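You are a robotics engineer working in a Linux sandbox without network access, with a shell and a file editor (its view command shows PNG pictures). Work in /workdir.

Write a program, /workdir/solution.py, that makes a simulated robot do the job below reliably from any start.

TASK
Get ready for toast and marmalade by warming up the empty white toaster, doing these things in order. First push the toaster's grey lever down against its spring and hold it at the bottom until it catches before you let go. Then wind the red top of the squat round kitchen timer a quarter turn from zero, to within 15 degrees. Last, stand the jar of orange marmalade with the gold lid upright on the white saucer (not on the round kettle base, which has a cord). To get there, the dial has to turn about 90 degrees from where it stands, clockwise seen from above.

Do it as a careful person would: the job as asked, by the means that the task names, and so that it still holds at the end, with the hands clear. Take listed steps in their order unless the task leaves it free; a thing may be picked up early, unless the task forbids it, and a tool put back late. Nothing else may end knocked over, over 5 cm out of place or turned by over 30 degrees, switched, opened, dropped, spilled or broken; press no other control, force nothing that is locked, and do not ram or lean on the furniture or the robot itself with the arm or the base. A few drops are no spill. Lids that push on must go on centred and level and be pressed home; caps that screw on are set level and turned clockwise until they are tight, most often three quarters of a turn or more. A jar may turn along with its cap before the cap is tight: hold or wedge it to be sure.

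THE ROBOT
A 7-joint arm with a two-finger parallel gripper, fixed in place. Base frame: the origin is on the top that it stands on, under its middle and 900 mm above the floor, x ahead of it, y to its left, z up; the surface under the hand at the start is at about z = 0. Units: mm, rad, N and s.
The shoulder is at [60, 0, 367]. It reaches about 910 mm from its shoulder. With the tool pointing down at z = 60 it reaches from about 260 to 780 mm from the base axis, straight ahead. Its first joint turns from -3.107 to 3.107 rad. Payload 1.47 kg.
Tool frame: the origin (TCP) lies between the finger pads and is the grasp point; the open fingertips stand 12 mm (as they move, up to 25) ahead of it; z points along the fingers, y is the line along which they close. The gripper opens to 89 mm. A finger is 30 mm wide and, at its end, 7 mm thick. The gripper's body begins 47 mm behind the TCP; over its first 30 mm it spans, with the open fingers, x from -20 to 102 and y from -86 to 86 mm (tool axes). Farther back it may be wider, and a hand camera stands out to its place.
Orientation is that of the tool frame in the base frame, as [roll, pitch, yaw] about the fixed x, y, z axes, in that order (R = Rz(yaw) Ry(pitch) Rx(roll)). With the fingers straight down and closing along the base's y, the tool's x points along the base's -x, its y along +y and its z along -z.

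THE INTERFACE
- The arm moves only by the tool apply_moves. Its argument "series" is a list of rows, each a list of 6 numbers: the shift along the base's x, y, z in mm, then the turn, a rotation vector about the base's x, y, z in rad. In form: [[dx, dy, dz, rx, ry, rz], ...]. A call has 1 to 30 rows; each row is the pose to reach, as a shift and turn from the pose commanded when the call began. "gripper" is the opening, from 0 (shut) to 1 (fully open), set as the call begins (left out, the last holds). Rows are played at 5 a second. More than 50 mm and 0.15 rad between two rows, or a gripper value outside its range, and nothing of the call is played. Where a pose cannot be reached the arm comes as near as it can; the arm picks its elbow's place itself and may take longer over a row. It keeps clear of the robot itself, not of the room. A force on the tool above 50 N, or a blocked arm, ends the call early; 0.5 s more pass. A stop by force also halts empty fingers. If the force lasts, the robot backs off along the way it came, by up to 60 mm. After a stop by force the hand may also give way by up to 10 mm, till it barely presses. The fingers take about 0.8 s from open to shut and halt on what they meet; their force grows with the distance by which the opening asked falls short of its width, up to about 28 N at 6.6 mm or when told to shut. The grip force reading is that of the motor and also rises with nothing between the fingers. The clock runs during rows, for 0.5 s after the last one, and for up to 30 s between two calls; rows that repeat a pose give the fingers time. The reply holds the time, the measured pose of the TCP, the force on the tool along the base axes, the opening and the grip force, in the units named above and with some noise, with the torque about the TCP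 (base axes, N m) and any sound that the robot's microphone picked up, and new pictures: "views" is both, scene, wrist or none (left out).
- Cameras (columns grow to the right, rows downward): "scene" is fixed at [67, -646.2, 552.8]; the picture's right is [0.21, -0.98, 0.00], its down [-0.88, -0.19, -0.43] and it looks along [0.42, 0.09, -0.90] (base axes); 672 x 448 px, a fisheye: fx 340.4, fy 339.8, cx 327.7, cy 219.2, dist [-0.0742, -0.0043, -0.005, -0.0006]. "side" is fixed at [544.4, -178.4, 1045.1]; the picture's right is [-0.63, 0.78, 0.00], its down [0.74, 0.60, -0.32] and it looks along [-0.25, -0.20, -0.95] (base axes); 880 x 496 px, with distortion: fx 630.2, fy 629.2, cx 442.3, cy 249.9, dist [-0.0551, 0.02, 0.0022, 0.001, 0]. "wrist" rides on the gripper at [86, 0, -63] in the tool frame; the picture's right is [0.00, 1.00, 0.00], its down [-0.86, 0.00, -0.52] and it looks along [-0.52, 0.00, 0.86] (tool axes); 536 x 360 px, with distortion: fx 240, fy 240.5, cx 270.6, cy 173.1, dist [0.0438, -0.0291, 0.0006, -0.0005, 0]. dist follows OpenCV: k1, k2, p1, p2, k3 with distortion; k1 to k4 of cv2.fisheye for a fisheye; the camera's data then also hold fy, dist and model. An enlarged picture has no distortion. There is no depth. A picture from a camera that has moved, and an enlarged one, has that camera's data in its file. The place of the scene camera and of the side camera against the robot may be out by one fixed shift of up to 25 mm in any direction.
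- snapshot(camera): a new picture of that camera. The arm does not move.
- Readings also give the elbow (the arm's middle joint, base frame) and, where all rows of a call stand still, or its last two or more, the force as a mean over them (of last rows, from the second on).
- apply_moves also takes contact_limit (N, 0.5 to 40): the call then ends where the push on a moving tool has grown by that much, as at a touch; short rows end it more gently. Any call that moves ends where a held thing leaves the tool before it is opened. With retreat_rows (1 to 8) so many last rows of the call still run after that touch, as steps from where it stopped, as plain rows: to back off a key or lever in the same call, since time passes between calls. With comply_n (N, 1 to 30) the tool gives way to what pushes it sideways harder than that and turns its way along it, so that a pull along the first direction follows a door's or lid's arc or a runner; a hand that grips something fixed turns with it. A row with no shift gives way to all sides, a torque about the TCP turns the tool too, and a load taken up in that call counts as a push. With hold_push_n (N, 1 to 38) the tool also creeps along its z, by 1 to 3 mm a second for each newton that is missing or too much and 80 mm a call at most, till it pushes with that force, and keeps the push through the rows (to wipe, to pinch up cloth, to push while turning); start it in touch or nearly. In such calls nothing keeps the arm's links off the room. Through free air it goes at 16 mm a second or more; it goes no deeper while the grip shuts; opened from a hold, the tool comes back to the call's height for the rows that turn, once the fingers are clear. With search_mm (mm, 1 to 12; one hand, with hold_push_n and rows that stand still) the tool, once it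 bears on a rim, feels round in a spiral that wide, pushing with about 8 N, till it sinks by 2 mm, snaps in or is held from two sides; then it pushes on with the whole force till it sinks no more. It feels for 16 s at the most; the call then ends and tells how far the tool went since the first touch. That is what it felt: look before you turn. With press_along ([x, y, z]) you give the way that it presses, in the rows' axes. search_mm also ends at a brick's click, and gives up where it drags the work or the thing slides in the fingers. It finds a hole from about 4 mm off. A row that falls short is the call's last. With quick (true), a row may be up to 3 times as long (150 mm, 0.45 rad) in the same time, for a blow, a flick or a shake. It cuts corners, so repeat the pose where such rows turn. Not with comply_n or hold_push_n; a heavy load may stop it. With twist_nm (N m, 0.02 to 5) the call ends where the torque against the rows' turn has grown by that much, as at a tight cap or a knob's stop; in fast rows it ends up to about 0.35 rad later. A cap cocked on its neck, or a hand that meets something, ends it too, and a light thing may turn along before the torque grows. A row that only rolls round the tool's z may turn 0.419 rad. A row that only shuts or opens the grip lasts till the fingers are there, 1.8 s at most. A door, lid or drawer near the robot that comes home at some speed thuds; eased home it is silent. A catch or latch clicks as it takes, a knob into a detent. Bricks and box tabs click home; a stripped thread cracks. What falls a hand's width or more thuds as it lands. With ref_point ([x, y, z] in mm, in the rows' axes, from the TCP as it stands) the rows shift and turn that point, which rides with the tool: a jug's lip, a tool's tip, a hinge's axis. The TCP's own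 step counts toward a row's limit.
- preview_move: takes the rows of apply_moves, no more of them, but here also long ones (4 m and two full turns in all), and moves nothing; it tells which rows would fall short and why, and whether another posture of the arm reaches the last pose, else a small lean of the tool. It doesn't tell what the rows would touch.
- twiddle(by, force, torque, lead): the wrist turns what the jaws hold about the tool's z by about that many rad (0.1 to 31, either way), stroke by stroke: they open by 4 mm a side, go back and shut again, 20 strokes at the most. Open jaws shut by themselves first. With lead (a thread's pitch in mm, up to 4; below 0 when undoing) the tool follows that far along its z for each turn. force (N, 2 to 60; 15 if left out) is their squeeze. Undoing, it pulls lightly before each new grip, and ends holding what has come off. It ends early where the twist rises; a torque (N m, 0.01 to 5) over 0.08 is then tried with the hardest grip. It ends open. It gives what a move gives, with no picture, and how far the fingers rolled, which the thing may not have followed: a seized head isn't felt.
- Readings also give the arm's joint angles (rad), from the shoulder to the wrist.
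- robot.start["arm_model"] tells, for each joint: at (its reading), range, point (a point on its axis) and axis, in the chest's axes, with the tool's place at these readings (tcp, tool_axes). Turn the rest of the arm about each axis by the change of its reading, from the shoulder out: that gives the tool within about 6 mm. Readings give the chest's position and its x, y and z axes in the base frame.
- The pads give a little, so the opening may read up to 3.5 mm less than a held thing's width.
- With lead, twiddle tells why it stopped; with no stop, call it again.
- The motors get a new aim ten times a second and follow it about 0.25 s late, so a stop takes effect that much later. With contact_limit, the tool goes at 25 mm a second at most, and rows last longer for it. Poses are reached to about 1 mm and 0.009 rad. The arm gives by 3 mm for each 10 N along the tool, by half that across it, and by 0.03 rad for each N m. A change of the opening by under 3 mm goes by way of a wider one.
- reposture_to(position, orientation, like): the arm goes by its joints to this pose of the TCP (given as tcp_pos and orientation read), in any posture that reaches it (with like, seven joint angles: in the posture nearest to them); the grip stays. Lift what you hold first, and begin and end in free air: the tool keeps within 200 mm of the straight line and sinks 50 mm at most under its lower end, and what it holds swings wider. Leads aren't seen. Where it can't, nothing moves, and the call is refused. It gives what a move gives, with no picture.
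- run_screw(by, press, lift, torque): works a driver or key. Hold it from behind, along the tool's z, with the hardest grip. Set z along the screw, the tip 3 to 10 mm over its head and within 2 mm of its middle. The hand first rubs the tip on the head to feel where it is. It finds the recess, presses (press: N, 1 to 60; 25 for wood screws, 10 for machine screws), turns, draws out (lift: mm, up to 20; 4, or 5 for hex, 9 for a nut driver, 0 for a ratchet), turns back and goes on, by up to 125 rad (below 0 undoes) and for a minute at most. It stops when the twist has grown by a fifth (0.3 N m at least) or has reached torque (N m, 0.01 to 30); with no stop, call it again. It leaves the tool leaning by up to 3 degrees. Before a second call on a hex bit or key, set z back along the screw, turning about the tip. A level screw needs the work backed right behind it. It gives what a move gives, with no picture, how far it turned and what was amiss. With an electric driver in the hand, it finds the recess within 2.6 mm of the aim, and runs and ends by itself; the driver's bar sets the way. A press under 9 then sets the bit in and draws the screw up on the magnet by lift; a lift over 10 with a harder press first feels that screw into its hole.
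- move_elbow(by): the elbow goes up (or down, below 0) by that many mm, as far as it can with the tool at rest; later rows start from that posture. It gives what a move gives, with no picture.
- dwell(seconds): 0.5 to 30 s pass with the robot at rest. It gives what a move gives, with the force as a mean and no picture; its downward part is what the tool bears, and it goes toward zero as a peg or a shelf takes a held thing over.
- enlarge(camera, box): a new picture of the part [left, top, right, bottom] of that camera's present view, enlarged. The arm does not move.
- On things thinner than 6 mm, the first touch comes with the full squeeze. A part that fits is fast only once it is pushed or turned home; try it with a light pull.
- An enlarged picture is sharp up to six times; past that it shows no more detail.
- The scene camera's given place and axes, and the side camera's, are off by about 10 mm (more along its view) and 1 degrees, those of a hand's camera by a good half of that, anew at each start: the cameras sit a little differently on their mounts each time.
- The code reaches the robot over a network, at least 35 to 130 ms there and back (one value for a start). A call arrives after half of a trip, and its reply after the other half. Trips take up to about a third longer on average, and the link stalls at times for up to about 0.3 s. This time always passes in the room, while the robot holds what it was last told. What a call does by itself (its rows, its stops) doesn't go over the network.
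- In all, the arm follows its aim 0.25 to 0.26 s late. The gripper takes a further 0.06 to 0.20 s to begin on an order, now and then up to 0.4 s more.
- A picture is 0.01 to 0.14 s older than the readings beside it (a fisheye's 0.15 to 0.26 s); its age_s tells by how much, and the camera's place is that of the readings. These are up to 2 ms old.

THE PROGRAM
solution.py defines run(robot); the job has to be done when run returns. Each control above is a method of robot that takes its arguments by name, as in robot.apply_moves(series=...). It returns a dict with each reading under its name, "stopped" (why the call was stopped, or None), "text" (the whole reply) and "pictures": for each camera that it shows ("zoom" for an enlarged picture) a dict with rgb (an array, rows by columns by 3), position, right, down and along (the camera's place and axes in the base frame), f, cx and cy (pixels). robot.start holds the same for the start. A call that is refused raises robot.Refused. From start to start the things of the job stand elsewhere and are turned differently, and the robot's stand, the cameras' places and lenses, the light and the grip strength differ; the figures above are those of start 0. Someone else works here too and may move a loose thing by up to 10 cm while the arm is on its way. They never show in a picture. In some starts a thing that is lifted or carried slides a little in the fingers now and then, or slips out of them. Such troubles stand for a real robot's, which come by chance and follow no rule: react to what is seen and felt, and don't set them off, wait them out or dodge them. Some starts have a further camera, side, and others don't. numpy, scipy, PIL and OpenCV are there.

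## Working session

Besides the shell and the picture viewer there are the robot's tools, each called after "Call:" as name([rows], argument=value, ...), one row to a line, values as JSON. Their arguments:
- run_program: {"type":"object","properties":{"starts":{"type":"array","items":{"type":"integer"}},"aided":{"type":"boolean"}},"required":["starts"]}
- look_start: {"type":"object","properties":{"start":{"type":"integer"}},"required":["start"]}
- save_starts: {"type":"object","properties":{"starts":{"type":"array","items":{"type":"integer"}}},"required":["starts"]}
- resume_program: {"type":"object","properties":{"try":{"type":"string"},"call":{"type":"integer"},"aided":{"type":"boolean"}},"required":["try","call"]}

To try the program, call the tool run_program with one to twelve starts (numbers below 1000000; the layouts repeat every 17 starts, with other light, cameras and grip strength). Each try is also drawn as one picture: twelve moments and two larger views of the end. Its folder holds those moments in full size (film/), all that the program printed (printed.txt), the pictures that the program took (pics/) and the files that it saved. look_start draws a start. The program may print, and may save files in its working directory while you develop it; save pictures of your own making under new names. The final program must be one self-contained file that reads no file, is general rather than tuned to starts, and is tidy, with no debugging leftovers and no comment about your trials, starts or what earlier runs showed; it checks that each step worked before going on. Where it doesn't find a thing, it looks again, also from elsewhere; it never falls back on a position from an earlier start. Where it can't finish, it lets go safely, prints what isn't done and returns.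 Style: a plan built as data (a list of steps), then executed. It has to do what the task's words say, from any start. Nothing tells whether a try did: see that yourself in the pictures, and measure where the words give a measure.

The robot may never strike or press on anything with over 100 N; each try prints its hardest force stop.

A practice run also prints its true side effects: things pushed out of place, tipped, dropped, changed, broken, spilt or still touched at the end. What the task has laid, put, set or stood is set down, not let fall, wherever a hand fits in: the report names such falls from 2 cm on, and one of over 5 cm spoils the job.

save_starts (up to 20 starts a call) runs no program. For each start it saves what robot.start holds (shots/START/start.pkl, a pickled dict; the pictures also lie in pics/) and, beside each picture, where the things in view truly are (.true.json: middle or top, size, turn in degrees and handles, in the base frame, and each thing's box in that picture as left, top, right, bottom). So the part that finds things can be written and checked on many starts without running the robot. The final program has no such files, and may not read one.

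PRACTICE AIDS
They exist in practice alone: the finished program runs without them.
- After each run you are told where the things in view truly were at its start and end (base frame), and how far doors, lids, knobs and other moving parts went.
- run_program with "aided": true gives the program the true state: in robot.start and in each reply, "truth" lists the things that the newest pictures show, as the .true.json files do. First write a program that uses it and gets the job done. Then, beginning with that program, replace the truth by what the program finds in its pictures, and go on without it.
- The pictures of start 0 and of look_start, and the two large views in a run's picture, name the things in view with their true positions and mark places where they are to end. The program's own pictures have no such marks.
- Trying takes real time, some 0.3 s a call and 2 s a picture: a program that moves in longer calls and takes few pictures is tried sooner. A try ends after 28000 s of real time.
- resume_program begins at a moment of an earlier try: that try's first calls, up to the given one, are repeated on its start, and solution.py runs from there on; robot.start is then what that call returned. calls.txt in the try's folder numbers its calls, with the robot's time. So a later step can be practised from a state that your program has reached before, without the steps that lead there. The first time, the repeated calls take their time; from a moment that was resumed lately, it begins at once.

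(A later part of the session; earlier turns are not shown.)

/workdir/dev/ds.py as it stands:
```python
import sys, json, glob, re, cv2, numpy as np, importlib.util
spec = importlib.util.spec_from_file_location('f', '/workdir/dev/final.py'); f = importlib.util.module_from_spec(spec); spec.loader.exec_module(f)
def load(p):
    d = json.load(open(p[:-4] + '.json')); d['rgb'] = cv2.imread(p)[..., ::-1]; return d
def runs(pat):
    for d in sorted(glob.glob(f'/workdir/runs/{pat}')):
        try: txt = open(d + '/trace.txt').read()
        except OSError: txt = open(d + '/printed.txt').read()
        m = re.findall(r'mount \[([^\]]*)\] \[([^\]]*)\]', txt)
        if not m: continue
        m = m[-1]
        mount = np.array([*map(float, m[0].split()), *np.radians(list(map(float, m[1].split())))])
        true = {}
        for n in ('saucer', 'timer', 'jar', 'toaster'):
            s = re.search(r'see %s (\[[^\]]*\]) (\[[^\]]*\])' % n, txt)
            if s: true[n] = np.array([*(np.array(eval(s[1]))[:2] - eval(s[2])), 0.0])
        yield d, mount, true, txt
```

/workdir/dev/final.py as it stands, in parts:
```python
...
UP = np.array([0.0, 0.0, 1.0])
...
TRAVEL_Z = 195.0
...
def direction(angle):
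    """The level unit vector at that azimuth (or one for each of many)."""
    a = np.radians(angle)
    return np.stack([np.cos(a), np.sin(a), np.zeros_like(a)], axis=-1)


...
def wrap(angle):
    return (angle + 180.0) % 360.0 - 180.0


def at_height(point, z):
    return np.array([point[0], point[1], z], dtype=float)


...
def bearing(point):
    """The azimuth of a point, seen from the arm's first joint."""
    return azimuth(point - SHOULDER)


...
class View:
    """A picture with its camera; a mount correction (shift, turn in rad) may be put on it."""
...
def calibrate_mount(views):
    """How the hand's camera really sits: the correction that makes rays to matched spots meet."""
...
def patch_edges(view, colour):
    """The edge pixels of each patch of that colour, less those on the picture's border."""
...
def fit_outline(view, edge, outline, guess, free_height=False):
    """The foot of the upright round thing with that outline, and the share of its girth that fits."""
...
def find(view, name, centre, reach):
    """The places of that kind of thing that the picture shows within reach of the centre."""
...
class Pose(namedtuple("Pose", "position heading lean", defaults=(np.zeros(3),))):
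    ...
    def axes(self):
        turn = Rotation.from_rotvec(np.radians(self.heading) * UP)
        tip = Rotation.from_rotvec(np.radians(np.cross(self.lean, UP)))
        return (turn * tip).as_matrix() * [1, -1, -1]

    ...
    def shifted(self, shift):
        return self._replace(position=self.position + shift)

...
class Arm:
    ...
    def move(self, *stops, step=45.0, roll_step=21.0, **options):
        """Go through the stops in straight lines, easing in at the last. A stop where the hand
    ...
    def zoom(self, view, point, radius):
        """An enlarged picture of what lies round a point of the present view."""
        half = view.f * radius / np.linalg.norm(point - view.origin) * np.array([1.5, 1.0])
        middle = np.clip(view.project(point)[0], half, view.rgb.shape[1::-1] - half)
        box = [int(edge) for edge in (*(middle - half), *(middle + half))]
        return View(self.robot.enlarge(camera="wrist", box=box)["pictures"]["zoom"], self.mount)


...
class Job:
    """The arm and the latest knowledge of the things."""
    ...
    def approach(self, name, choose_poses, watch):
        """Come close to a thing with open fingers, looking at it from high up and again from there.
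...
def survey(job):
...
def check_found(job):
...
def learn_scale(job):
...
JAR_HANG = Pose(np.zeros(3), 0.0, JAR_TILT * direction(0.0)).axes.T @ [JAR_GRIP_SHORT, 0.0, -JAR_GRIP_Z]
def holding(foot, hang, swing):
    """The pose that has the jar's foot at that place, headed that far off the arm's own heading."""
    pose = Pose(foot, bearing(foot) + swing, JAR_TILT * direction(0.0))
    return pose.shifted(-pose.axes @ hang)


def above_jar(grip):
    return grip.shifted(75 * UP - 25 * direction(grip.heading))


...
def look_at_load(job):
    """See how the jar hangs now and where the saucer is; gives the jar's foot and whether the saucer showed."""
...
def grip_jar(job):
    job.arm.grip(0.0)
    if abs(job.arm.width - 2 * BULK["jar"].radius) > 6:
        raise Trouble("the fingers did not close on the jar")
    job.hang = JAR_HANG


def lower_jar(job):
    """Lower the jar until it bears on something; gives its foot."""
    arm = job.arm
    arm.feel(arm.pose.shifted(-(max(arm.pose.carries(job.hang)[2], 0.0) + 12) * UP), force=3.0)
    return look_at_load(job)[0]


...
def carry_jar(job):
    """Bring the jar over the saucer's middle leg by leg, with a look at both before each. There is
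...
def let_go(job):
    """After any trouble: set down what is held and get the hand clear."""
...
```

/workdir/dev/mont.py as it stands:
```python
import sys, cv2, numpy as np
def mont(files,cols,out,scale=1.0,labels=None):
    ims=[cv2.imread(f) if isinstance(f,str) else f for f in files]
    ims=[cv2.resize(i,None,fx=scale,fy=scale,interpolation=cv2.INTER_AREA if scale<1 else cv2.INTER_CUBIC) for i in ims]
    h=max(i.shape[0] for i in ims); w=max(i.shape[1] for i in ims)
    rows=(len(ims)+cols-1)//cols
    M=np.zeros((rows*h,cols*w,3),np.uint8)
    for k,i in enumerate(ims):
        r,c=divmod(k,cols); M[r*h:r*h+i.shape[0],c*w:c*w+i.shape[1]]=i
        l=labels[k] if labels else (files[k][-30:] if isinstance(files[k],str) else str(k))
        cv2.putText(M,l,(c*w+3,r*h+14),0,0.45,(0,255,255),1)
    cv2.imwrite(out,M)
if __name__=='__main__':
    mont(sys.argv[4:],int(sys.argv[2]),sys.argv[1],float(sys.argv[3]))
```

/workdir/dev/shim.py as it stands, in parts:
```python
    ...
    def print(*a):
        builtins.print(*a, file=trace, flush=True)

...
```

Call:
run_program(starts=[700013,700014,700015,700016,700017,700018,700019,700020,700021,700022,700023,700024])

```text
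start 700013: the program ran to its end; ended at 82 s after 70 calls; force stops 0; side effects: none; picture: runs/018_start700013/film.png
truly, at the start (base frame, mm): toaster lever middle [702.0, -428.0, 120.0], slid to -0.0 (shut 0.0, open 58.0); dial middle [263.0, -259.0, 48.0], turned to 0.0 degrees (shut 0.0, open 355.0); orange marmalade jar middle [393.0, -579.0, 52.0], turned -63.0 degrees; saucer middle [538.0, -636.0, 10.0], turned -45.0 degrees; drink bottle cap middle [384.0, -61.0, 195.0], turned -93.0 degrees; drink bottle middle [384.0, -61.0, 102.0], turned -93.0 degrees; kitchen timer middle [263.0, -259.0, 17.0], turned 108.0 degrees; cloves jar lid middle [507.0, -23.0, 130.0], turned -53.0 degrees; thyme jar lid middle [542.0, -69.0, 130.0], turned -53.0 degrees; chilli jar lid middle [472.0, 23.0, 130.0], turned -53.0 degrees; cumin jar lid middle [488.0, -37.0, 78.0], turned -53.0 degrees; oregano jar lid middle [523.0, -84.0, 78.0], turned -53.0 degrees; paprika jar lid middle [453.0, 9.0, 78.0], turned -53.0 degrees; garlic jar lid middle [353.0, 89.0, 114.0], turned -47.0 degrees; cloves jar middle [535.0, -2.0, 106.0], turned -53.0 degrees; thyme jar middle [570.0, -48.0, 106.0], turned -53.0 degrees
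truly, at the end (base frame, mm): toaster lever middle [702.0, -428.0, 62.0], slid to 57.7 (shut 0.0, open 58.0); dial middle [264.0, -258.0, 48.0], turned to 90.7 degrees (shut 0.0, open 355.0); orange marmalade jar middle [539.0, -634.0, 57.0], turned -62.0 degrees; saucer middle [538.0, -636.0, 10.0], turned -45.0 degrees; lid middle [539.0, -634.0, 105.0], turned -62.0 degrees; toaster cancel button middle [626.0, -481.0, 52.0], slid to -0.0 (shut 0.0, open 4.0); browning dial middle [607.0, -422.0, 52.0], turned to 0.0 degrees (shut 0.0, open 270.0); kettle base middle [504.0, -394.0, 12.0], turned -83.0 degrees; toaster middle [742.0, -417.0, 89.0], turned -75.0 degrees; toaster cord middle [851.0, -326.0, 161.0]; kettle cord middle [688.0, -202.0, 96.0]
truly, parts that move: toaster lever slides from 0 (shut) to 58 (open) mm: -0 at the start, -0 to 57.9 on the way, 57.7 at the end; dial turns from 0 (shut) to 355 (open) degrees: 0 at the start, 0 to 92.9 on the way, 90.7 at the end; browning dial turns from 0 (shut) to 270 (open) degrees: 0 at the start, 0 to 0 on the way, 0 at the end; toaster cancel button slides from 0 (shut) to 4 (open) mm: -0 at the start, -0 to -0 on the way, -0 at the end
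Done: find the toaster, the timer, the jar and the saucer.
Done: learn the timer's scale at zero.
Done: push the toaster's lever down until it catches.
Done: wind the timer a quarter turn.
Done: stand the jar on the saucer.

start 700014: the program ran to its end; ended at 86 s after 72 calls; force stops 0; side effects: none; picture: runs/018_start700014/film.png
truly, at the start (base frame, mm): toaster lever middle [702.0, -428.0, 120.0], slid to -0.0 (shut 0.0, open 58.0); dial middle [317.0, -501.0, 48.0], turned to 0.0 degrees (shut 0.0, open 355.0); orange marmalade jar middle [404.0, -580.0, 52.0], turned -142.0 degrees; saucer middle [538.0, -636.0, 10.0], turned -45.0 degrees; drink bottle cap middle [384.0, -61.0, 195.0], turned -93.0 degrees; mustard powder box middle [467.0, 153.0, 254.0], turned -73.0 degrees; pestle middle [418.0, 222.0, 271.0], turned -75.0 degrees; chilli jar lid middle [472.0, 23.0, 130.0], turned -53.0 degrees; cloves jar lid middle [507.0, -23.0, 130.0], turned -53.0 degrees; garlic jar lid middle [353.0, 89.0, 114.0], turned -47.0 degrees; thyme jar lid middle [542.0, -69.0, 130.0], turned -53.0 degrees; mortar middle [410.0, 252.0, 243.0], turned -45.0 degrees; drink bottle middle [384.0, -61.0, 102.0], turned -93.0 degrees; paprika jar lid middle [453.0, 9.0, 78.0], turned -53.0 degrees; chilli jar middle [500.0, 44.0, 106.0], turned -53.0 degrees; cumin jar lid middle [488.0, -37.0, 78.0], turned -53.0 degrees
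truly, at the end (base frame, mm): toaster lever middle [702.0, -428.0, 62.0], slid to 57.7 (shut 0.0, open 58.0); dial middle [317.0, -503.0, 48.0], turned to 89.4 degrees (shut 0.0, open 355.0); orange marmalade jar middle [520.0, -628.0, 60.0], turned -137.0 degrees; saucer middle [537.0, -635.0, 10.0], turned -43.0 degrees; lid middle [526.0, -631.0, 107.0], turned -137.0 degrees; toaster cancel button middle [626.0, -481.0, 52.0], slid to -0.0 (shut 0.0, open 4.0); browning dial middle [607.0, -422.0, 52.0], turned to 0.0 degrees (shut 0.0, open 270.0); kitchen timer middle [317.0, -503.0, 18.0], turned -128.0 degrees; kettle base middle [504.0, -394.0, 12.0], turned -83.0 degrees; toaster middle [742.0, -417.0, 89.0], turned -75.0 degrees; toaster cord middle [851.0, -326.0, 161.0]
truly, parts that move: toaster lever slides from 0 (shut) to 58 (open) mm: -0 at the start, -0 to 58 on the way, 57.7 at the end; dial turns from 0 (shut) to 355 (open) degrees: 0 at the start, 0 to 91.4 on the way, 89.4 at the end; browning dial turns from 0 (shut) to 270 (open) degrees: 0 at the start, 0 to 0 on the way, 0 at the end; toaster cancel button slides from 0 (shut) to 4 (open) mm: -0 at the start, -0 to -0 on the way, -0 at the end
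Done: find the toaster, the timer, the jar and the saucer.
Done: learn the timer's scale at zero.
Done: push the toaster's lever down until it catches.
Done: wind the timer a quarter turn.
Done: stand the jar on the saucer.

start 700015: the program ran to its end; ended at 84 s after 70 calls; force stops 0; side effects: none; picture: runs/018_start700015/film.png
truly, at the start (base frame, mm): toaster lever middle [666.0, -393.0, 120.0], slid to -0.0 (shut 0.0, open 58.0); dial middle [226.0, -251.0, 48.0], turned to 0.0 degrees (shut 0.0, open 355.0); orange marmalade jar middle [368.0, -523.0, 52.0], turned -45.0 degrees; saucer middle [543.0, -616.0, 10.0], turned -41.0 degrees; drink bottle cap middle [349.0, -26.0, 195.0], turned -93.0 degrees; thyme jar lid middle [507.0, -34.0, 130.0], turned -53.0 degrees; cloves jar lid middle [472.0, 13.0, 130.0], turned -53.0 degrees; drink bottle middle [349.0, -26.0, 102.0], turned -93.0 degrees; chilli jar lid middle [437.0, 59.0, 130.0], turned -53.0 degrees; kettle plug middle [730.0, -128.0, 358.0], turned -45.0 degrees; mustard powder box middle [431.0, 188.0, 254.0], turned -73.0 degrees; oregano jar lid middle [487.0, -48.0, 78.0], turned -53.0 degrees; cumin jar lid middle [452.0, -2.0, 78.0], turned -53.0 degrees; thyme jar middle [534.0, -13.0, 106.0], turned -53.0 degrees; paprika jar lid middle [418.0, 44.0, 78.0], turned -53.0 degrees; cloves jar middle [499.0, 34.0, 106.0], turned -53.0 degrees
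truly, at the end (base frame, mm): toaster lever middle [666.0, -393.0, 62.0], slid to 57.7 (shut 0.0, open 58.0); dial middle [227.0, -253.0, 48.0], turned to 88.1 degrees (shut 0.0, open 355.0); orange marmalade jar middle [544.0, -618.0, 57.0], turned -37.0 degrees; saucer middle [543.0, -616.0, 10.0], turned -41.0 degrees; lid middle [543.0, -618.0, 105.0], turned -37.0 degrees; toaster cancel button middle [591.0, -446.0, 52.0], slid to -0.0 (shut 0.0, open 4.0); browning dial middle [572.0, -387.0, 52.0], turned to 0.0 degrees (shut 0.0, open 270.0); toaster middle [707.0, -382.0, 89.0], turned -75.0 degrees; kettle base middle [469.0, -358.0, 12.0], turned -83.0 degrees; toaster cord middle [815.0, -291.0, 161.0]
truly, parts that move: toaster lever slides from 0 (shut) to 58 (open) mm: -0 at the start, -0 to 57.9 on the way, 57.7 at the end; dial turns from 0 (shut) to 355 (open) degrees: 0 at the start, 0 to 90.1 on the way, 88.1 at the end; browning dial turns from 0 (shut) to 270 (open) degrees: 0 at the start, 0 to 0 on the way, 0 at the end; toaster cancel button slides from 0 (shut) to 4 (open) mm: -0 at the start, -0 to -0 on the way, -0 at the end; grill door turns from 0 (shut) to 88 (open) degrees: -0 at the start, -0 to -0 on the way, -0 at the end
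Done: find the toaster, the timer, the jar and the saucer.
Done: learn the timer's scale at zero.
Done: push the toaster's lever down until it catches.
Done: wind the timer a quarter turn.
Done: stand the jar on the saucer.

start 700016: the program ran to its end; ended at 84 s after 70 calls; force stops 0; side effects: none; picture: runs/018_start700016/film.png
truly, at the start (base frame, mm): toaster lever middle [701.0, -428.0, 120.0], slid to -0.0 (shut 0.0, open 58.0); dial middle [288.0, -303.0, 48.0], turned to 0.0 degrees (shut 0.0, open 355.0); orange marmalade jar middle [316.0, -496.0, 52.0], turned 131.0 degrees; saucer middle [537.0, -636.0, 10.0], turned -45.0 degrees; lid middle [316.0, -496.0, 100.0], turned 131.0 degrees; kitchen timer middle [288.0, -303.0, 17.0], turned 28.0 degrees; drink bottle cap middle [384.0, -62.0, 195.0], turned -93.0 degrees
truly, at the end (base frame, mm): toaster lever middle [702.0, -428.0, 62.0], slid to 57.7 (shut 0.0, open 58.0); dial middle [289.0, -303.0, 48.0], turned to 89.2 degrees (shut 0.0, open 355.0); orange marmalade jar middle [537.0, -639.0, 57.0], turned 141.0 degrees; saucer middle [537.0, -636.0, 10.0], turned -45.0 degrees; lid middle [537.0, -639.0, 105.0], turned 141.0 degrees; toaster cancel button middle [626.0, -482.0, 52.0], slid to -0.0 (shut 0.0, open 4.0); browning dial middle [607.0, -422.0, 52.0], turned to 0.0 degrees (shut 0.0, open 270.0); kettle base middle [504.0, -394.0, 12.0], turned -83.0 degrees; toaster middle [742.0, -417.0, 89.0], turned -75.0 degrees; kitchen timer middle [289.0, -303.0, 17.0], turned 26.0 degrees; toaster cord middle [850.0, -326.0, 161.0]
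truly, parts that move: toaster lever slides from 0 (shut) to 58 (open) mm: -0 at the start, -0 to 57.9 on the way, 57.7 at the end; dial turns from 0 (shut) to 355 (open) degrees: 0 at the start, 0 to 91.2 on the way, 89.2 at the end; browning dial turns from 0 (shut) to 270 (open) degrees: 0 at the start, 0 to 0 on the way, 0 at the end; toaster cancel button slides from 0 (shut) to 4 (open) mm: -0 at the start, -0 to -0 on the way, -0 at the end
Done: find the toaster, the timer, the jar and the saucer.
Done: learn the timer's scale at zero.
Done: push the toaster's lever down until it catches.
Done: wind the timer a quarter turn.
Done: stand the jar on the saucer.

start 700017: the program ran to its end; ended at 88 s after 70 calls; force stops 0; side effects: none; picture: runs/018_start700017/film.png
truly, at the start (base frame, mm): toaster lever middle [702.0, -428.0, 120.0], slid to -0.0 (shut 0.0, open 58.0); dial middle [253.0, -374.0, 48.0], turned to 0.0 degrees (shut 0.0, open 355.0); orange marmalade jar middle [403.0, -558.0, 52.0], turned -45.0 degrees; saucer middle [538.0, -636.0, 10.0], turned -45.0 degrees; kitchen timer middle [253.0, -374.0, 17.0], turned -59.0 degrees
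truly, at the end (base frame, mm): toaster lever middle [702.0, -428.0, 62.0], slid to 57.7 (shut 0.0, open 58.0); dial middle [253.0, -375.0, 48.0], turned to 87.8 degrees (shut 0.0, open 355.0); orange marmalade jar middle [535.0, -634.0, 57.0], turned -40.0 degrees; saucer middle [538.0, -636.0, 10.0], turned -45.0 degrees; lid middle [535.0, -634.0, 105.0], turned -40.0 degrees; toaster cancel button middle [626.0, -481.0, 52.0], slid to -0.0 (shut 0.0, open 4.0); browning dial middle [607.0, -422.0, 52.0], turned to 0.0 degrees (shut 0.0, open 270.0); kettle base middle [504.0, -394.0, 12.0], turned -83.0 degrees; toaster middle [742.0, -417.0, 89.0], turned -75.0 degrees; kitchen timer middle [253.0, -375.0, 17.0], turned -62.0 degrees; toaster cord middle [851.0, -326.0, 161.0]
truly, parts that move: toaster lever slides from 0 (shut) to 58 (open) mm: -0 at the start, -0 to 57.9 on the way, 57.7 at the end; dial turns from 0 (shut) to 355 (open) degrees: 0 at the start, 0 to 90.6 on the way, 87.8 at the end; browning dial turns from 0 (shut) to 270 (open) degrees: 0 at the start, 0 to 0 on the way, 0 at the end; toaster cancel button slides from 0 (shut) to 4 (open) mm: -0 at the start, -0 to -0 on the way, -0 at the end
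Done: find the toaster, the timer, the jar and the saucer.
Done: learn the timer's scale at zero.
Done: push the toaster's lever down until it catches.
Done: wind the timer a quarter turn.
Done: stand the jar on the saucer.

start 700018: the program ran to its end; ended at 82 s after 70 calls; force stops 0; side effects: none; picture: runs/018_start700018/film.png
truly, at the start (base frame, mm): toaster lever middle [702.0, -428.0, 120.0], slid to -0.0 (shut 0.0, open 58.0); dial middle [270.0, -333.0, 48.0], turned to 0.0 degrees (shut 0.0, open 355.0); orange marmalade jar middle [406.0, -574.0, 52.0], turned -21.0 degrees; saucer middle [538.0, -636.0, 10.0], turned -45.0 degrees; drink bottle cap middle [384.0, -61.0, 195.0], turned -93.0 degrees; cloves jar lid middle [507.0, -23.0, 130.0], turned -53.0 degrees; thyme jar lid middle [542.0, -69.0, 130.0], turned -53.0 degrees; chilli jar lid middle [472.0, 23.0, 130.0], turned -53.0 degrees; mustard powder box middle [467.0, 153.0, 254.0], turned -73.0 degrees; drink bottle middle [384.0, -61.0, 102.0], turned -93.0 degrees; cumin jar lid middle [488.0, -37.0, 78.0], turned -53.0 degrees; oregano jar lid middle [523.0, -84.0, 78.0], turned -53.0 degrees; cloves jar middle [535.0, -2.0, 106.0], turned -53.0 degrees; thyme jar middle [570.0, -48.0, 106.0], turned -53.0 degrees; paprika jar lid middle [453.0, 9.0, 78.0], turned -53.0 degrees; chilli jar middle [500.0, 44.0, 106.0], turned -53.0 degrees
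truly, at the end (base frame, mm): toaster lever middle [702.0, -428.0, 62.0], slid to 57.7 (shut 0.0, open 58.0); dial middle [270.0, -333.0, 48.0], turned to 90.6 degrees (shut 0.0, open 355.0); orange marmalade jar middle [537.0, -637.0, 57.0], turned -15.0 degrees; saucer middle [538.0, -636.0, 10.0], turned -45.0 degrees; lid middle [537.0, -637.0, 105.0], turned -15.0 degrees; toaster cancel button middle [626.0, -481.0, 52.0], slid to -0.0 (shut 0.0, open 4.0); browning dial middle [607.0, -422.0, 52.0], turned to 0.0 degrees (shut 0.0, open 270.0); kettle base middle [504.0, -394.0, 12.0], turned -83.0 degrees; toaster middle [742.0, -417.0, 89.0], turned -75.0 degrees; kitchen timer middle [270.0, -333.0, 17.0], turned 81.0 degrees; toaster cord middle [851.0, -326.0, 161.0]
truly, parts that move: toaster lever slides from 0 (shut) to 58 (open) mm: -0 at the start, -0 to 58 on the way, 57.7 at the end; dial turns from 0 (shut) to 355 (open) degrees: 0 at the start, 0 to 92.6 on the way, 90.6 at the end; browning dial turns from 0 (shut) to 270 (open) degrees: 0 at the start, 0 to 0 on the way, 0 at the end; toaster cancel button slides from 0 (shut) to 4 (open) mm: -0 at the start, -0 to -0 on the way, -0 at the end
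Done: find the toaster, the timer, the jar and the saucer.
Done: learn the timer's scale at zero.
Done: push the toaster's lever down until it catches.
Done: wind the timer a quarter turn.
Done: stand the jar on the saucer.

start 700019: the program ran to its end; ended at 86 s after 70 calls; force stops 0; side effects: none; picture: runs/018_start700019/film.png
truly, at the start (base frame, mm): toaster lever middle [702.0, -428.0, 120.0], slid to -0.0 (shut 0.0, open 58.0); dial middle [315.0, -514.0, 48.0], turned to 0.0 degrees (shut 0.0, open 355.0); orange marmalade jar middle [229.0, -380.0, 52.0], turned 176.0 degrees; saucer middle [538.0, -636.0, 10.0], turned -45.0 degrees; drink bottle cap middle [384.0, -61.0, 195.0], turned -93.0 degrees; lid middle [229.0, -380.0, 100.0], turned 176.0 degrees; drink bottle middle [384.0, -61.0, 102.0], turned -93.0 degrees; thyme jar lid middle [542.0, -69.0, 130.0], turned -53.0 degrees; cloves jar lid middle [507.0, -23.0, 130.0], turned -53.0 degrees; oregano jar lid middle [523.0, -84.0, 78.0], turned -53.0 degrees; chilli jar lid middle [472.0, 23.0, 130.0], turned -53.0 degrees; cumin jar lid middle [488.0, -37.0, 78.0], turned -53.0 degrees; kettle base middle [504.0, -394.0, 12.0], turned -83.0 degrees; kitchen timer middle [314.0, -514.0, 18.0], turned -147.0 degrees; paprika jar lid middle [453.0, 9.0, 78.0], turned -53.0 degrees
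truly, at the end (base frame, mm): toaster lever middle [702.0, -428.0, 62.0], slid to 57.7 (shut 0.0, open 58.0); dial middle [316.0, -517.0, 48.0], turned to 87.7 degrees (shut 0.0, open 355.0); orange marmalade jar middle [537.0, -635.0, 57.0], turned -149.0 degrees; saucer middle [538.0, -636.0, 10.0], turned -45.0 degrees; lid middle [537.0, -635.0, 105.0], turned -149.0 degrees; toaster cancel button middle [626.0, -481.0, 52.0], slid to -0.0 (shut 0.0, open 4.0); browning dial middle [607.0, -422.0, 52.0], turned to 0.0 degrees (shut 0.0, open 270.0); kitchen timer middle [315.0, -517.0, 18.0], turned -150.0 degrees; kettle base middle [504.0, -394.0, 12.0], turned -83.0 degrees; toaster middle [743.0, -417.0, 89.0], turned -75.0 degrees; toaster cord middle [851.0, -326.0, 161.0]
truly, parts that move: toaster lever slides from 0 (shut) to 58 (open) mm: -0 at the start, -0 to 58 on the way, 57.7 at the end; dial turns from 0 (shut) to 355 (open) degrees: 0 at the start, 0 to 89.9 on the way, 87.7 at the end; browning dial turns from 0 (shut) to 270 (open) degrees: 0 at the start, 0 to 0 on the way, 0 at the end; toaster cancel button slides from 0 (shut) to 4 (open) mm: -0 at the start, -0 to -0 on the way, -0 at the end
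Done: find the toaster, the timer, the jar and the saucer.
Done: learn the timer's scale at zero.
Done: push the toaster's lever down until it catches.
Done: wind the timer a quarter turn.
Done: stand the jar on the saucer.

start 700020: the program ran to its end; ended at 87 s after 70 calls; force stops 0; side effects: none; picture: runs/018_start700020/film.png
truly, at the start (base frame, mm): toaster lever middle [702.0, -428.0, 120.0], slid to -0.0 (shut 0.0, open 58.0); dial middle [214.0, -340.0, 48.0], turned to 0.0 degrees (shut 0.0, open 355.0); orange marmalade jar middle [348.0, -540.0, 52.0], turned 106.0 degrees; saucer middle [538.0, -636.0, 10.0], turned -45.0 degrees; kitchen timer middle [214.0, -340.0, 17.0], turned 76.0 degrees; lid middle [348.0, -540.0, 100.0], turned 106.0 degrees
truly, at the end (base frame, mm): toaster lever middle [702.0, -428.0, 62.0], slid to 57.7 (shut 0.0, open 58.0); dial middle [214.0, -340.0, 48.0], turned to 90.5 degrees (shut 0.0, open 355.0); orange marmalade jar middle [537.0, -640.0, 57.0], turned 114.0 degrees; saucer middle [538.0, -636.0, 10.0], turned -45.0 degrees; lid middle [537.0, -640.0, 105.0], turned 114.0 degrees; toaster cancel button middle [626.0, -481.0, 52.0], slid to -0.0 (shut 0.0, open 4.0); browning dial middle [607.0, -422.0, 52.0], turned to 0.0 degrees (shut 0.0, open 270.0); kettle base middle [504.0, -394.0, 12.0], turned -83.0 degrees; toaster middle [742.0, -417.0, 89.0], turned -75.0 degrees; toaster cord middle [851.0, -326.0, 161.0]; kitchen timer middle [214.0, -340.0, 17.0], turned 75.0 degrees
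truly, parts that move: toaster lever slides from 0 (shut) to 58 (open) mm: -0 at the start, -0 to 57.9 on the way, 57.7 at the end; dial turns from 0 (shut) to 355 (open) degrees: 0 at the start, 0 to 93.1 on the way, 90.5 at the end; browning dial turns from 0 (shut) to 270 (open) degrees: 0 at the start, 0 to 0 on the way, 0 at the end; toaster cancel button slides from 0 (shut) to 4 (open) mm: -0 at the start, -0 to -0 on the way, -0 at the end
Done: find the toaster, the timer, the jar and the saucer.
Done: learn the timer's scale at zero.
Done: push the toaster's lever down until it catches.
Done: wind the timer a quarter turn.
Done: stand the jar on the saucer.

start 700021: the program ran to its end; ended at 80 s after 70 calls; force stops 0; side effects: none; picture: runs/018_start700021/film.png
truly, at the start (base frame, mm): toaster lever middle [737.0, -463.0, 120.0], slid to -0.0 (shut 0.0, open 58.0); dial middle [275.0, -433.0, 48.0], turned to 0.0 degrees (shut 0.0, open 355.0); orange marmalade jar middle [388.0, -581.0, 52.0], turned 35.0 degrees; saucer middle [573.0, -672.0, 10.0], turned -45.0 degrees; kitchen timer middle [275.0, -433.0, 17.0], turned -62.0 degrees; lid middle [389.0, -580.0, 100.0], turned 35.0 degrees
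truly, at the end (base frame, mm): toaster lever middle [737.0, -463.0, 62.0], slid to 57.7 (shut 0.0, open 58.0); dial middle [274.0, -435.0, 48.0], turned to 87.5 degrees (shut 0.0, open 355.0); orange marmalade jar middle [572.0, -673.0, 57.0], turned 42.0 degrees; saucer middle [573.0, -672.0, 10.0], turned -45.0 degrees; lid middle [572.0, -673.0, 105.0], turned 42.0 degrees; toaster cancel button middle [661.0, -517.0, 52.0], slid to -0.0 (shut 0.0, open 4.0); browning dial middle [643.0, -458.0, 52.0], turned to 0.0 degrees (shut 0.0, open 270.0); kettle base middle [540.0, -429.0, 12.0], turned -83.0 degrees; toaster middle [778.0, -452.0, 89.0], turned -75.0 degrees; kitchen timer middle [274.0, -435.0, 17.0], turned -66.0 degrees; toaster cord middle [886.0, -361.0, 161.0]
truly, parts that move: toaster lever slides from 0 (shut) to 58 (open) mm: -0 at the start, -0 to 58 on the way, 57.7 at the end; dial turns from 0 (shut) to 355 (open) degrees: 0 at the start, 0 to 90.5 on the way, 87.5 at the end; browning dial turns from 0 (shut) to 270 (open) degrees: 0 at the start, 0 to 0 on the way, 0 at the end; toaster cancel button slides from 0 (shut) to 4 (open) mm: -0 at the start, -0 to -0 on the way, -0 at the end
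Done: find the toaster, the timer, the jar and the saucer.
Done: learn the timer's scale at zero.
Done: push the toaster's lever down until it catches.
Done: wind the timer a quarter turn.
Done: stand the jar on the saucer.

start 700022: the program ran to its end; ended at 86 s after 70 calls; force stops 0; side effects: none; picture: runs/018_start700022/film.png
truly, at the start (base frame, mm): toaster lever middle [701.0, -428.0, 120.0], slid to -0.0 (shut 0.0, open 58.0); dial middle [243.0, -390.0, 48.0], turned to 0.0 degrees (shut 0.0, open 355.0); orange marmalade jar middle [331.0, -505.0, 52.0], turned 68.0 degrees; saucer middle [537.0, -636.0, 10.0], turned -45.0 degrees; drink bottle cap middle [384.0, -62.0, 195.0], turned -93.0 degrees; drink bottle middle [384.0, -62.0, 102.0], turned -93.0 degrees; lid middle [331.0, -505.0, 100.0], turned 68.0 degrees; kitchen timer middle [243.0, -390.0, 17.0], turned -1.0 degrees; thyme jar lid middle [542.0, -69.0, 130.0], turned -53.0 degrees; cloves jar lid middle [507.0, -23.0, 130.0], turned -53.0 degrees; chilli jar lid middle [472.0, 23.0, 130.0], turned -53.0 degrees; oregano jar lid middle [523.0, -84.0, 78.0], turned -53.0 degrees; cumin jar lid middle [488.0, -37.0, 78.0], turned -53.0 degrees; paprika jar lid middle [453.0, 9.0, 78.0], turned -53.0 degrees; garlic jar lid middle [353.0, 89.0, 114.0], turned -47.0 degrees
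truly, at the end (base frame, mm): toaster lever middle [702.0, -428.0, 62.0], slid to 57.7 (shut 0.0, open 58.0); dial middle [245.0, -391.0, 48.0], turned to 89.8 degrees (shut 0.0, open 355.0); orange marmalade jar middle [534.0, -638.0, 57.0], turned 76.0 degrees; saucer middle [537.0, -636.0, 10.0], turned -45.0 degrees; lid middle [534.0, -638.0, 105.0], turned 76.0 degrees; toaster cancel button middle [626.0, -482.0, 52.0], slid to -0.0 (shut 0.0, open 4.0); kettle base middle [504.0, -394.0, 12.0], turned -83.0 degrees; toaster middle [742.0, -417.0, 89.0], turned -75.0 degrees; kitchen timer middle [245.0, -391.0, 17.0], turned -3.0 degrees; toaster cord middle [850.0, -326.0, 161.0]
truly, parts that move: toaster lever slides from 0 (shut) to 58 (open) mm: -0 at the start, -0 to 58 on the way, 57.7 at the end; dial turns from 0 (shut) to 355 (open) degrees: 0 at the start, 0 to 91.9 on the way, 89.8 at the end; browning dial turns from 0 (shut) to 270 (open) degrees: 0 at the start, 0 to 0 on the way, 0 at the end; toaster cancel button slides from 0 (shut) to 4 (open) mm: -0 at the start, -0 to -0 on the way, -0 at the end
Done: find the toaster, the timer, the jar and the saucer.
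Done: learn the timer's scale at zero.
Done: push the toaster's lever down until it catches.
Done: wind the timer a quarter turn.
Done: stand the jar on the saucer.

start 700023: the program ran to its end; ended at 86 s after 71 calls; force stops 0; side effects: none; picture: runs/018_start700023/film.png
truly, at the start (base frame, mm): toaster lever middle [702.0, -428.0, 120.0], slid to -0.0 (shut 0.0, open 58.0); dial middle [238.0, -378.0, 48.0], turned to 0.0 degrees (shut 0.0, open 355.0); orange marmalade jar middle [346.0, -526.0, 52.0], turned 54.0 degrees; saucer middle [538.0, -636.0, 10.0], turned -45.0 degrees; drink bottle cap middle [384.0, -61.0, 195.0], turned -93.0 degrees; thyme jar lid middle [542.0, -69.0, 130.0], turned -53.0 degrees; cloves jar lid middle [507.0, -23.0, 130.0], turned -53.0 degrees; drink bottle middle [384.0, -61.0, 102.0], turned -93.0 degrees; kettle plug middle [766.0, -163.0, 358.0], turned -45.0 degrees; chilli jar lid middle [472.0, 23.0, 130.0], turned -53.0 degrees; oregano jar lid middle [523.0, -84.0, 78.0], turned -53.0 degrees; cumin jar lid middle [488.0, -37.0, 78.0], turned -53.0 degrees; mustard powder box middle [467.0, 153.0, 254.0], turned -73.0 degrees; thyme jar middle [570.0, -48.0, 106.0], turned -53.0 degrees; cloves jar middle [535.0, -2.0, 106.0], turned -53.0 degrees; paprika jar lid middle [453.0, 9.0, 78.0], turned -53.0 degrees
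truly, at the end (base frame, mm): toaster lever middle [702.0, -428.0, 62.0], slid to 57.7 (shut 0.0, open 58.0); dial middle [239.0, -380.0, 48.0], turned to 90.7 degrees (shut 0.0, open 355.0); orange marmalade jar middle [536.0, -637.0, 57.0], turned 63.0 degrees; saucer middle [538.0, -636.0, 10.0], turned -45.0 degrees; lid middle [536.0, -637.0, 105.0], turned 63.0 degrees; toaster cancel button middle [626.0, -481.0, 52.0], slid to -0.0 (shut 0.0, open 4.0); browning dial middle [607.0, -422.0, 52.0], turned to 0.0 degrees (shut 0.0, open 270.0); kettle base middle [504.0, -394.0, 12.0], turned -83.0 degrees; toaster middle [742.0, -417.0, 89.0], turned -75.0 degrees; kitchen timer middle [239.0, -380.0, 17.0], turned -180.0 degrees; toaster cord middle [851.0, -326.0, 161.0]
truly, parts that move: toaster lever slides from 0 (shut) to 58 (open) mm: -0 at the start, -0 to 57.9 on the way, 57.7 at the end; dial turns from 0 (shut) to 355 (open) degrees: 0 at the start, 0 to 92.9 on the way, 90.7 at the end; browning dial turns from 0 (shut) to 270 (open) degrees: 0 at the start, 0 to 0 on the way, 0 at the end; toaster cancel button slides from 0 (shut) to 4 (open) mm: -0 at the start, -0 to -0 on the way, -0 at the end
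Done: find the toaster, the timer, the jar and the saucer.
Done: learn the timer's scale at zero.
Done: push the toaster's lever down until it catches.
Done: wind the timer a quarter turn.
Done: stand the jar on the saucer.

start 700024: the program ran to its end; ended at 83 s after 70 calls; force stops 0; side effects: none; picture: runs/018_start700024/film.png
truly, at the start (base frame, mm): toaster lever middle [702.0, -428.0, 120.0], slid to -0.0 (shut 0.0, open 58.0); dial middle [192.0, -327.0, 48.0], turned to 0.0 degrees (shut 0.0, open 355.0); orange marmalade jar middle [383.0, -563.0, 52.0], turned -129.0 degrees; saucer middle [538.0, -636.0, 10.0], turned -45.0 degrees; kitchen timer middle [192.0, -327.0, 17.0], turned -29.0 degrees; lid middle [384.0, -563.0, 100.0], turned -129.0 degrees
truly, at the end (base frame, mm): toaster lever middle [702.0, -428.0, 62.0], slid to 57.7 (shut 0.0, open 58.0); dial middle [194.0, -328.0, 48.0], turned to 89.8 degrees (shut 0.0, open 355.0); orange marmalade jar middle [537.0, -638.0, 57.0], turned -123.0 degrees; saucer middle [538.0, -636.0, 10.0], turned -45.0 degrees; lid middle [537.0, -638.0, 105.0], turned -123.0 degrees; toaster cancel button middle [626.0, -481.0, 52.0], slid to -0.0 (shut 0.0, open 4.0); browning dial middle [607.0, -422.0, 52.0], turned to 0.0 degrees (shut 0.0, open 270.0); kettle base middle [504.0, -394.0, 12.0], turned -83.0 degrees; toaster middle [742.0, -417.0, 89.0], turned -75.0 degrees; toaster cord middle [851.0, -326.0, 161.0]
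truly, parts that move: toaster lever slides from 0 (shut) to 58 (open) mm: -0 at the start, -0 to 58 on the way, 57.7 at the end; dial turns from 0 (shut) to 355 (open) degrees: 0 at the start, 0 to 92 on the way, 89.8 at the end; browning dial turns from 0 (shut) to 270 (open) degrees: 0 at the start, 0 to 0 on the way, 0 at the end; toaster cancel button slides from 0 (shut) to 4 (open) mm: -0 at the start, -0 to -0 on the way, -0 at the end
Done: find the toaster, the timer, the jar and the saucer.
Done: learn the timer's scale at zero.
Done: push the toaster's lever down until it catches.
Done: wind the timer a quarter turn.
Done: stand the jar on the saucer.
```

```bash
cd /workdir/runs/018_start700014 && tail -22 calls.txt; ls pics | grep png | tail -12; ls; tail -16 ../018_start700013/calls.txt
```

```text
51 68.8 s apply_moves
52 68.9 s snapshot
53 69.0 s enlarge
54 72.0 s reposture_to
55 72.1 s snapshot
56 73.2 s apply_moves
57 73.3 s snapshot
58 74.7 s apply_moves
59 76.7 s apply_moves
60 76.8 s snapshot
61 77.9 s apply_moves
62 78.0 s snapshot
63 79.7 s apply_moves
64 79.8 s snapshot
65 80.9 s apply_moves
66 81.0 s snapshot
67 82.0 s apply_moves
68 82.1 s snapshot
69 84.4 s apply_moves
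70 84.5 s snapshot
71 86.4 s apply_moves
72 86.5 s snapshot
058_wrist.png
063_wrist.png
064_zoom.png
067_wrist.png
069_wrist.png
072_wrist.png
075_wrist.png
077_wrist.png
079_wrist.png
081_wrist.png
084_wrist.png
086_wrist.png
calls.txt
film
film.png
pics
printed.txt
solution.py
55 70.0 s snapshot
56 71.0 s apply_moves
57 71.1 s snapshot
58 72.5 s apply_moves
59 74.3 s apply_moves
60 74.4 s snapshot
61 75.4 s apply_moves
62 75.5 s snapshot
63 76.9 s apply_moves
64 76.9 s snapshot
65 77.9 s apply_moves
66 78.0 s snapshot
67 80.3 s apply_moves
68 80.4 s snapshot
69 82.3 s apply_moves
70 82.4 s snapshot
```

View /workdir/runs/018_start700014/film.png

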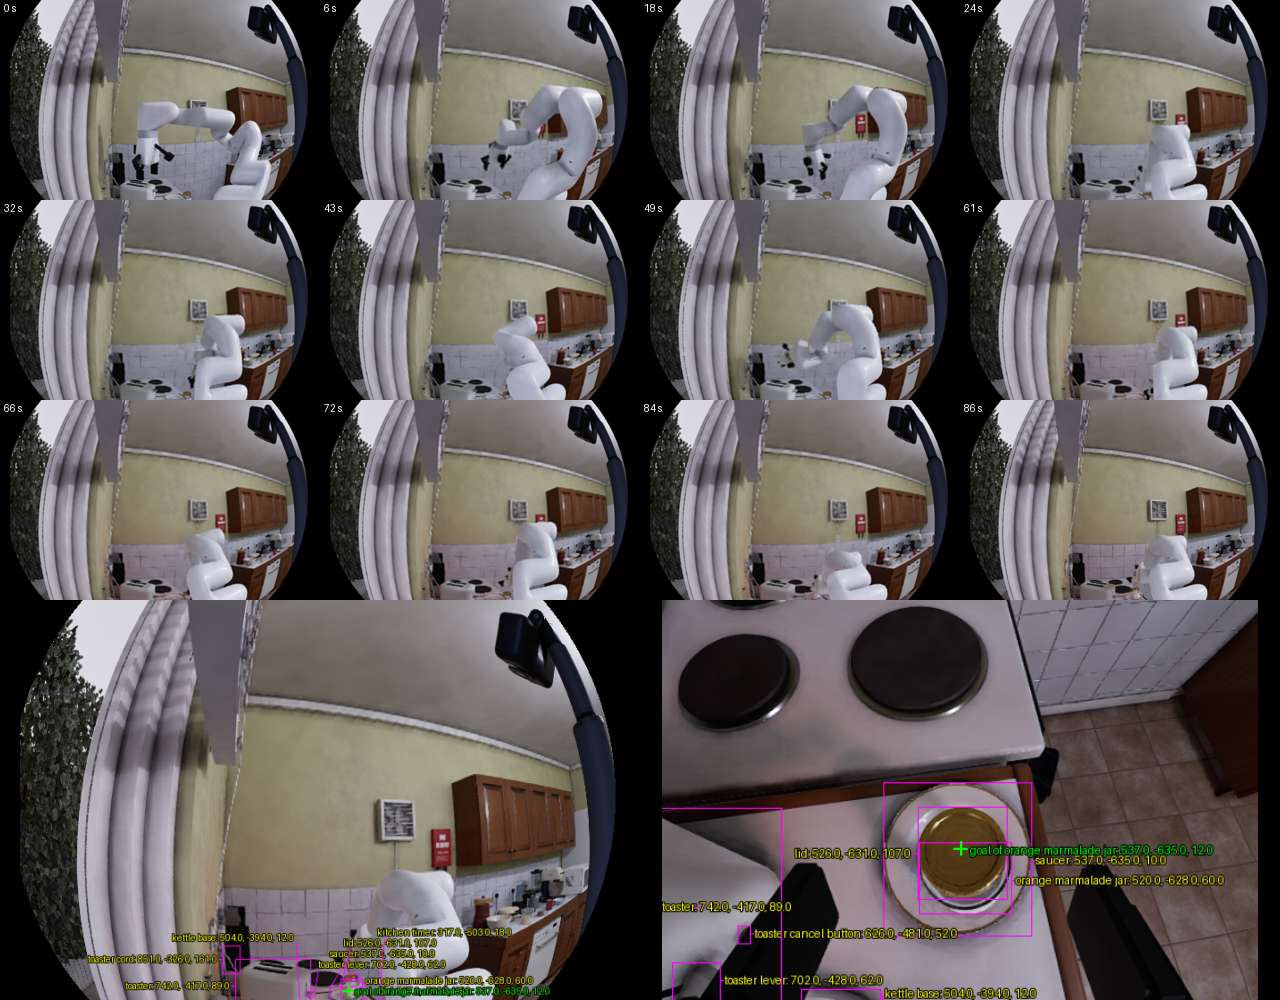

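```bash
cd /workdir/runs/018_start700014/pics && python3 /workdir/dev/mont.py /workdir/dev/m.png 3 1 072_wrist.png 075_wrist.png 077_wrist.png 079_wrist.png 081_wrist.png 084_wrist.png && cd /workdir/dev && cat > t31.py <<'EOF'
from ds import *
d = sys.argv[1]
ps = sorted(glob.glob(d + '/pics/*wrist.png'))
views = [f.View(load(p)) for p in ps[1:14]]
mount = f.calibrate_mount(views); print(np.round(mount, 3))
for p in ps[-int(sys.argv[2]):]:
    v = f.View(load(p), mount)
    # tool pose from the camera
    A = v.given_axes @ np.array([[0, 1, 0], [-0.856, 0, -0.517], [-0.517, 0, 0.856]])
    tcp = v.given_origin - A @ f.CAMERA
    edges = sorted(f.patch_edges(v, f.is_gold), key=lambda e: -e[1])
    foot, share = f.fit_outline(v, edges[0][0], f.LID_OUTLINE, tcp + A @ f.JAR_HANG if p != ps[-1] else np.array([537, -636, 0.]), True)
    print(p[-13:], np.round(tcp), np.round(foot, 1), round(share, 2), 'hang', np.round(A.T @ (foot - tcp) - f.JAR_HANG, 1), np.round(f.find(v, 'saucer', np.array([537, -636, 0]), 135), 1))
EOF
python3 t31.py ../runs/018_start700014 7; python3 t31.py ../runs/018_start700013 6
```

```text
[ 3.051e+00 -2.191e+00  8.524e+00 -1.000e-03  1.000e-03 -5.000e-03]
072_wrist.png [ 401. -572.   72.] [ 405.6 -578.6    0.9] 0.67 hang [ 1.2 -1.1 -0.4] [[ 537.7 -635.3    0. ]]
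075_wrist.png [ 400. -573.  106.] [ 404.6 -579.3   35.2] 0.67 hang [ 1.6 -0.2 -0.1] [[ 537.7 -635.3    0. ]]
077_wrist.png [ 501. -615.  105.] [ 514.2 -627.1    9.2] 1.0 hang [-11.4  -4.2  23.5] [[ 537.1 -634.4    0. ]]
079_wrist.png [ 500. -615.  129.] [ 513.3 -626.8   32.3] 1.0 hang [-11.6  -4.2  24.6] []
081_wrist.png [ 523. -623.  131.] [ 536.7 -634.7   35.9] 1.0 hang [-10.8  -4.3  23.3] []
084_wrist.png [ 523. -623.  102.] [ 536.4 -634.7    5.5] 1.0 hang [-11.8  -4.2  23.7] []
086_wrist.png [ 508. -602.  195.] [ 526.7 -630.8    3.8] 1.0 hang [-74.3   3.3  97.5] [[ 537.2 -634.6    0. ]]
[-3.390e-01  3.804e+00  7.236e+00  1.600e-02  4.000e-03  1.000e-03]
072_wrist.png [ 392. -571.   72.] [ 3.960e+02 -5.762e+02  2.000e-01] 0.79 hang [-0.2 -0.9  0.2] [[ 538.1 -633.8    0. ]]
074_wrist.png [ 391. -569.  104.] [ 394.9 -574.1   32.2] 0.79 hang [-0.5 -1.3 -0.4] [[ 538.1 -633.5    0. ]]
076_wrist.png [ 501. -617.  108.] [ 504.3 -621.2   33.8] 0.79 hang [-2.4 -0.4  0.2] []
078_wrist.png [ 535. -628.  107.] [ 539.2 -632.4   33.6] 0.79 hang [-1.8 -0.4  0.6] []
081_wrist.png [ 536. -628.   79.] [ 540.  -632.4    5.4] 0.79 hang [-1.7 -0.3  0.9] []
083_wrist.png [ 516. -604.  193.] [ 540.9 -632.2    3. ] 1.0 hang [-70.6  -2.1  99.9] [[ 538.9 -634.6    0. ]]
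```

View /workdir/dev/m.png

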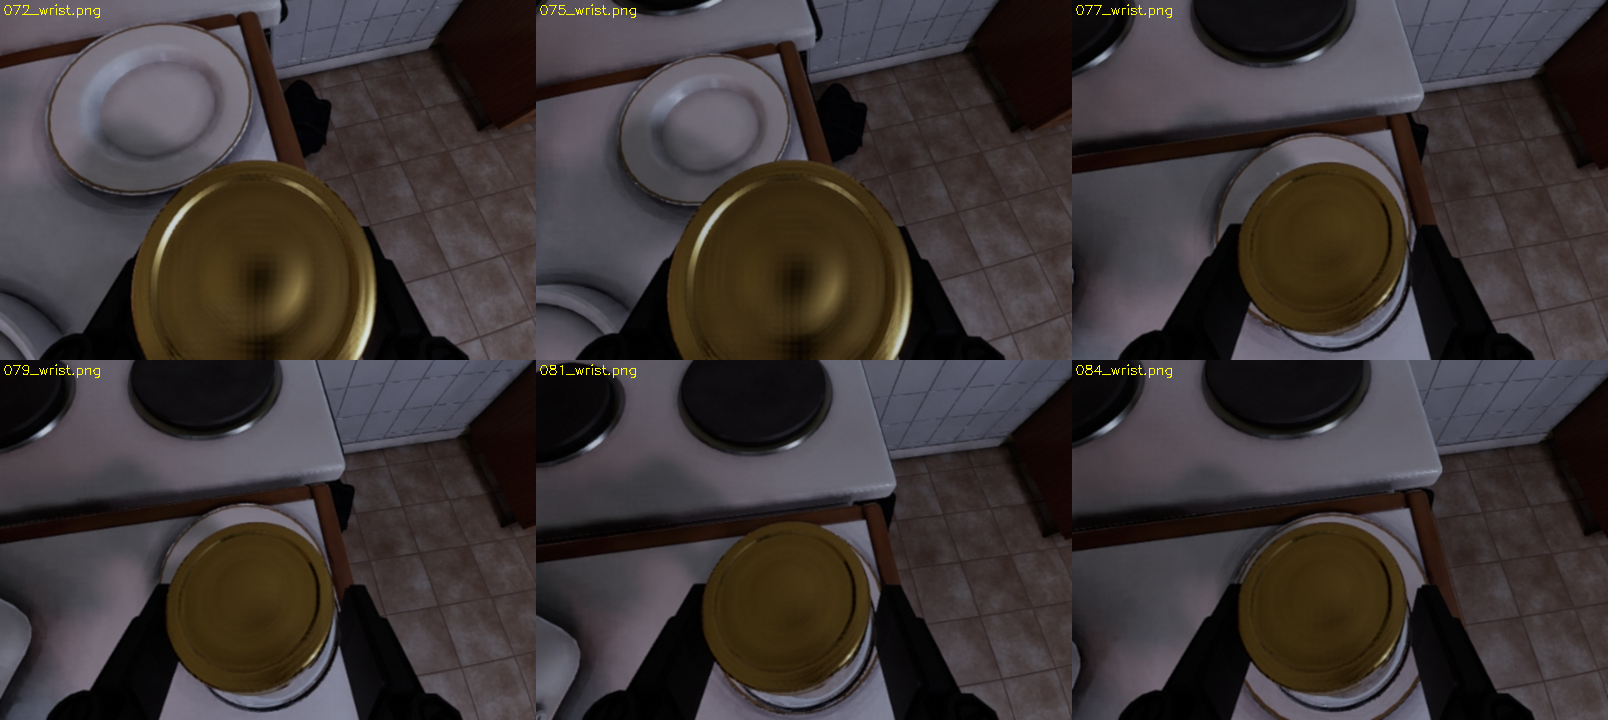

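```bash
cd /workdir/dev
for i in 1 2 3; do cp p${i}_[a-u]*.py p${i}_v4.bak 2>/dev/null; done; cp p1_vision.py p1_v4.bak; ls *_v4.bak
cat > exp_lean.py <<'EOF'


def run(robot):
    import pickle, os
    n = int(os.getcwd().split('start')[-1])
    job = Job(robot)
    survey(job); check_found(job); learn_scale(job)
    arm = job.arm
    rng = np.random.default_rng(n)
    log = []
    arm.move(job.approach("jar", jar_poses, watch=["timer", "saucer"]), step=28.0)
    grip_jar(job); carry_jar(job)
    saucer = job.places['saucer']
    try:
        for off in (0, 9, 13, 17, 21, 26, 32, 0, 15, 24):
            ang = bearing(saucer) + rng.uniform(-180, 180)
            foot = look_at_load(job)[0]
            arm.move(arm.pose.shifted(saucer + off * direction(ang) - at_height(foot, 0)))
            lower_jar(job)
            grip = arm.pose
            rise, ahead = TRAVEL_Z - grip.position[2], at_height(grip.axes[:, 2], 0.0)
            arm.move(grip, grip.shifted(rise * (UP - 1.5 * ahead)), gripper=1.0)
            o = robot.snapshot(camera='wrist')
            view = View(o['pictures']['wrist'], arm.mount)
            T = {t['name']: t for t in o['truth']}
            jar = np.array(T['orange marmalade jar']['centre'])
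            close = arm.zoom(view, jar, 85.0)
            log.append(dict(view=o['pictures']['wrist'], zoom=vars(close), mount=arm.mount, T=T, off=off, ang=ang))
            print(off, round(wrap(ang - bearing(saucer))), jar - T['saucer']['centre'], np.array(T['lid']['centre']) - T['saucer']['centre'], T['orange marmalade jar']['tilt'])
            saucer = at_height(T['saucer']['centre'], 0)
            g = holding(at_height(jar, 5), JAR_HANG, 0.0)
            arm.move(above_jar(g), g, step=28)
            grip_jar(job)
            arm.move(arm.pose.shifted(25 * UP))
    finally:
        pickle.dump(log, open('log.pkl', 'wb'))
    let_go(job)
EOF
cat final.py exp_lean.py > ../solution.py
```

```text
p1_v4.bak
p2_v4.bak
p3_v4.bak
```

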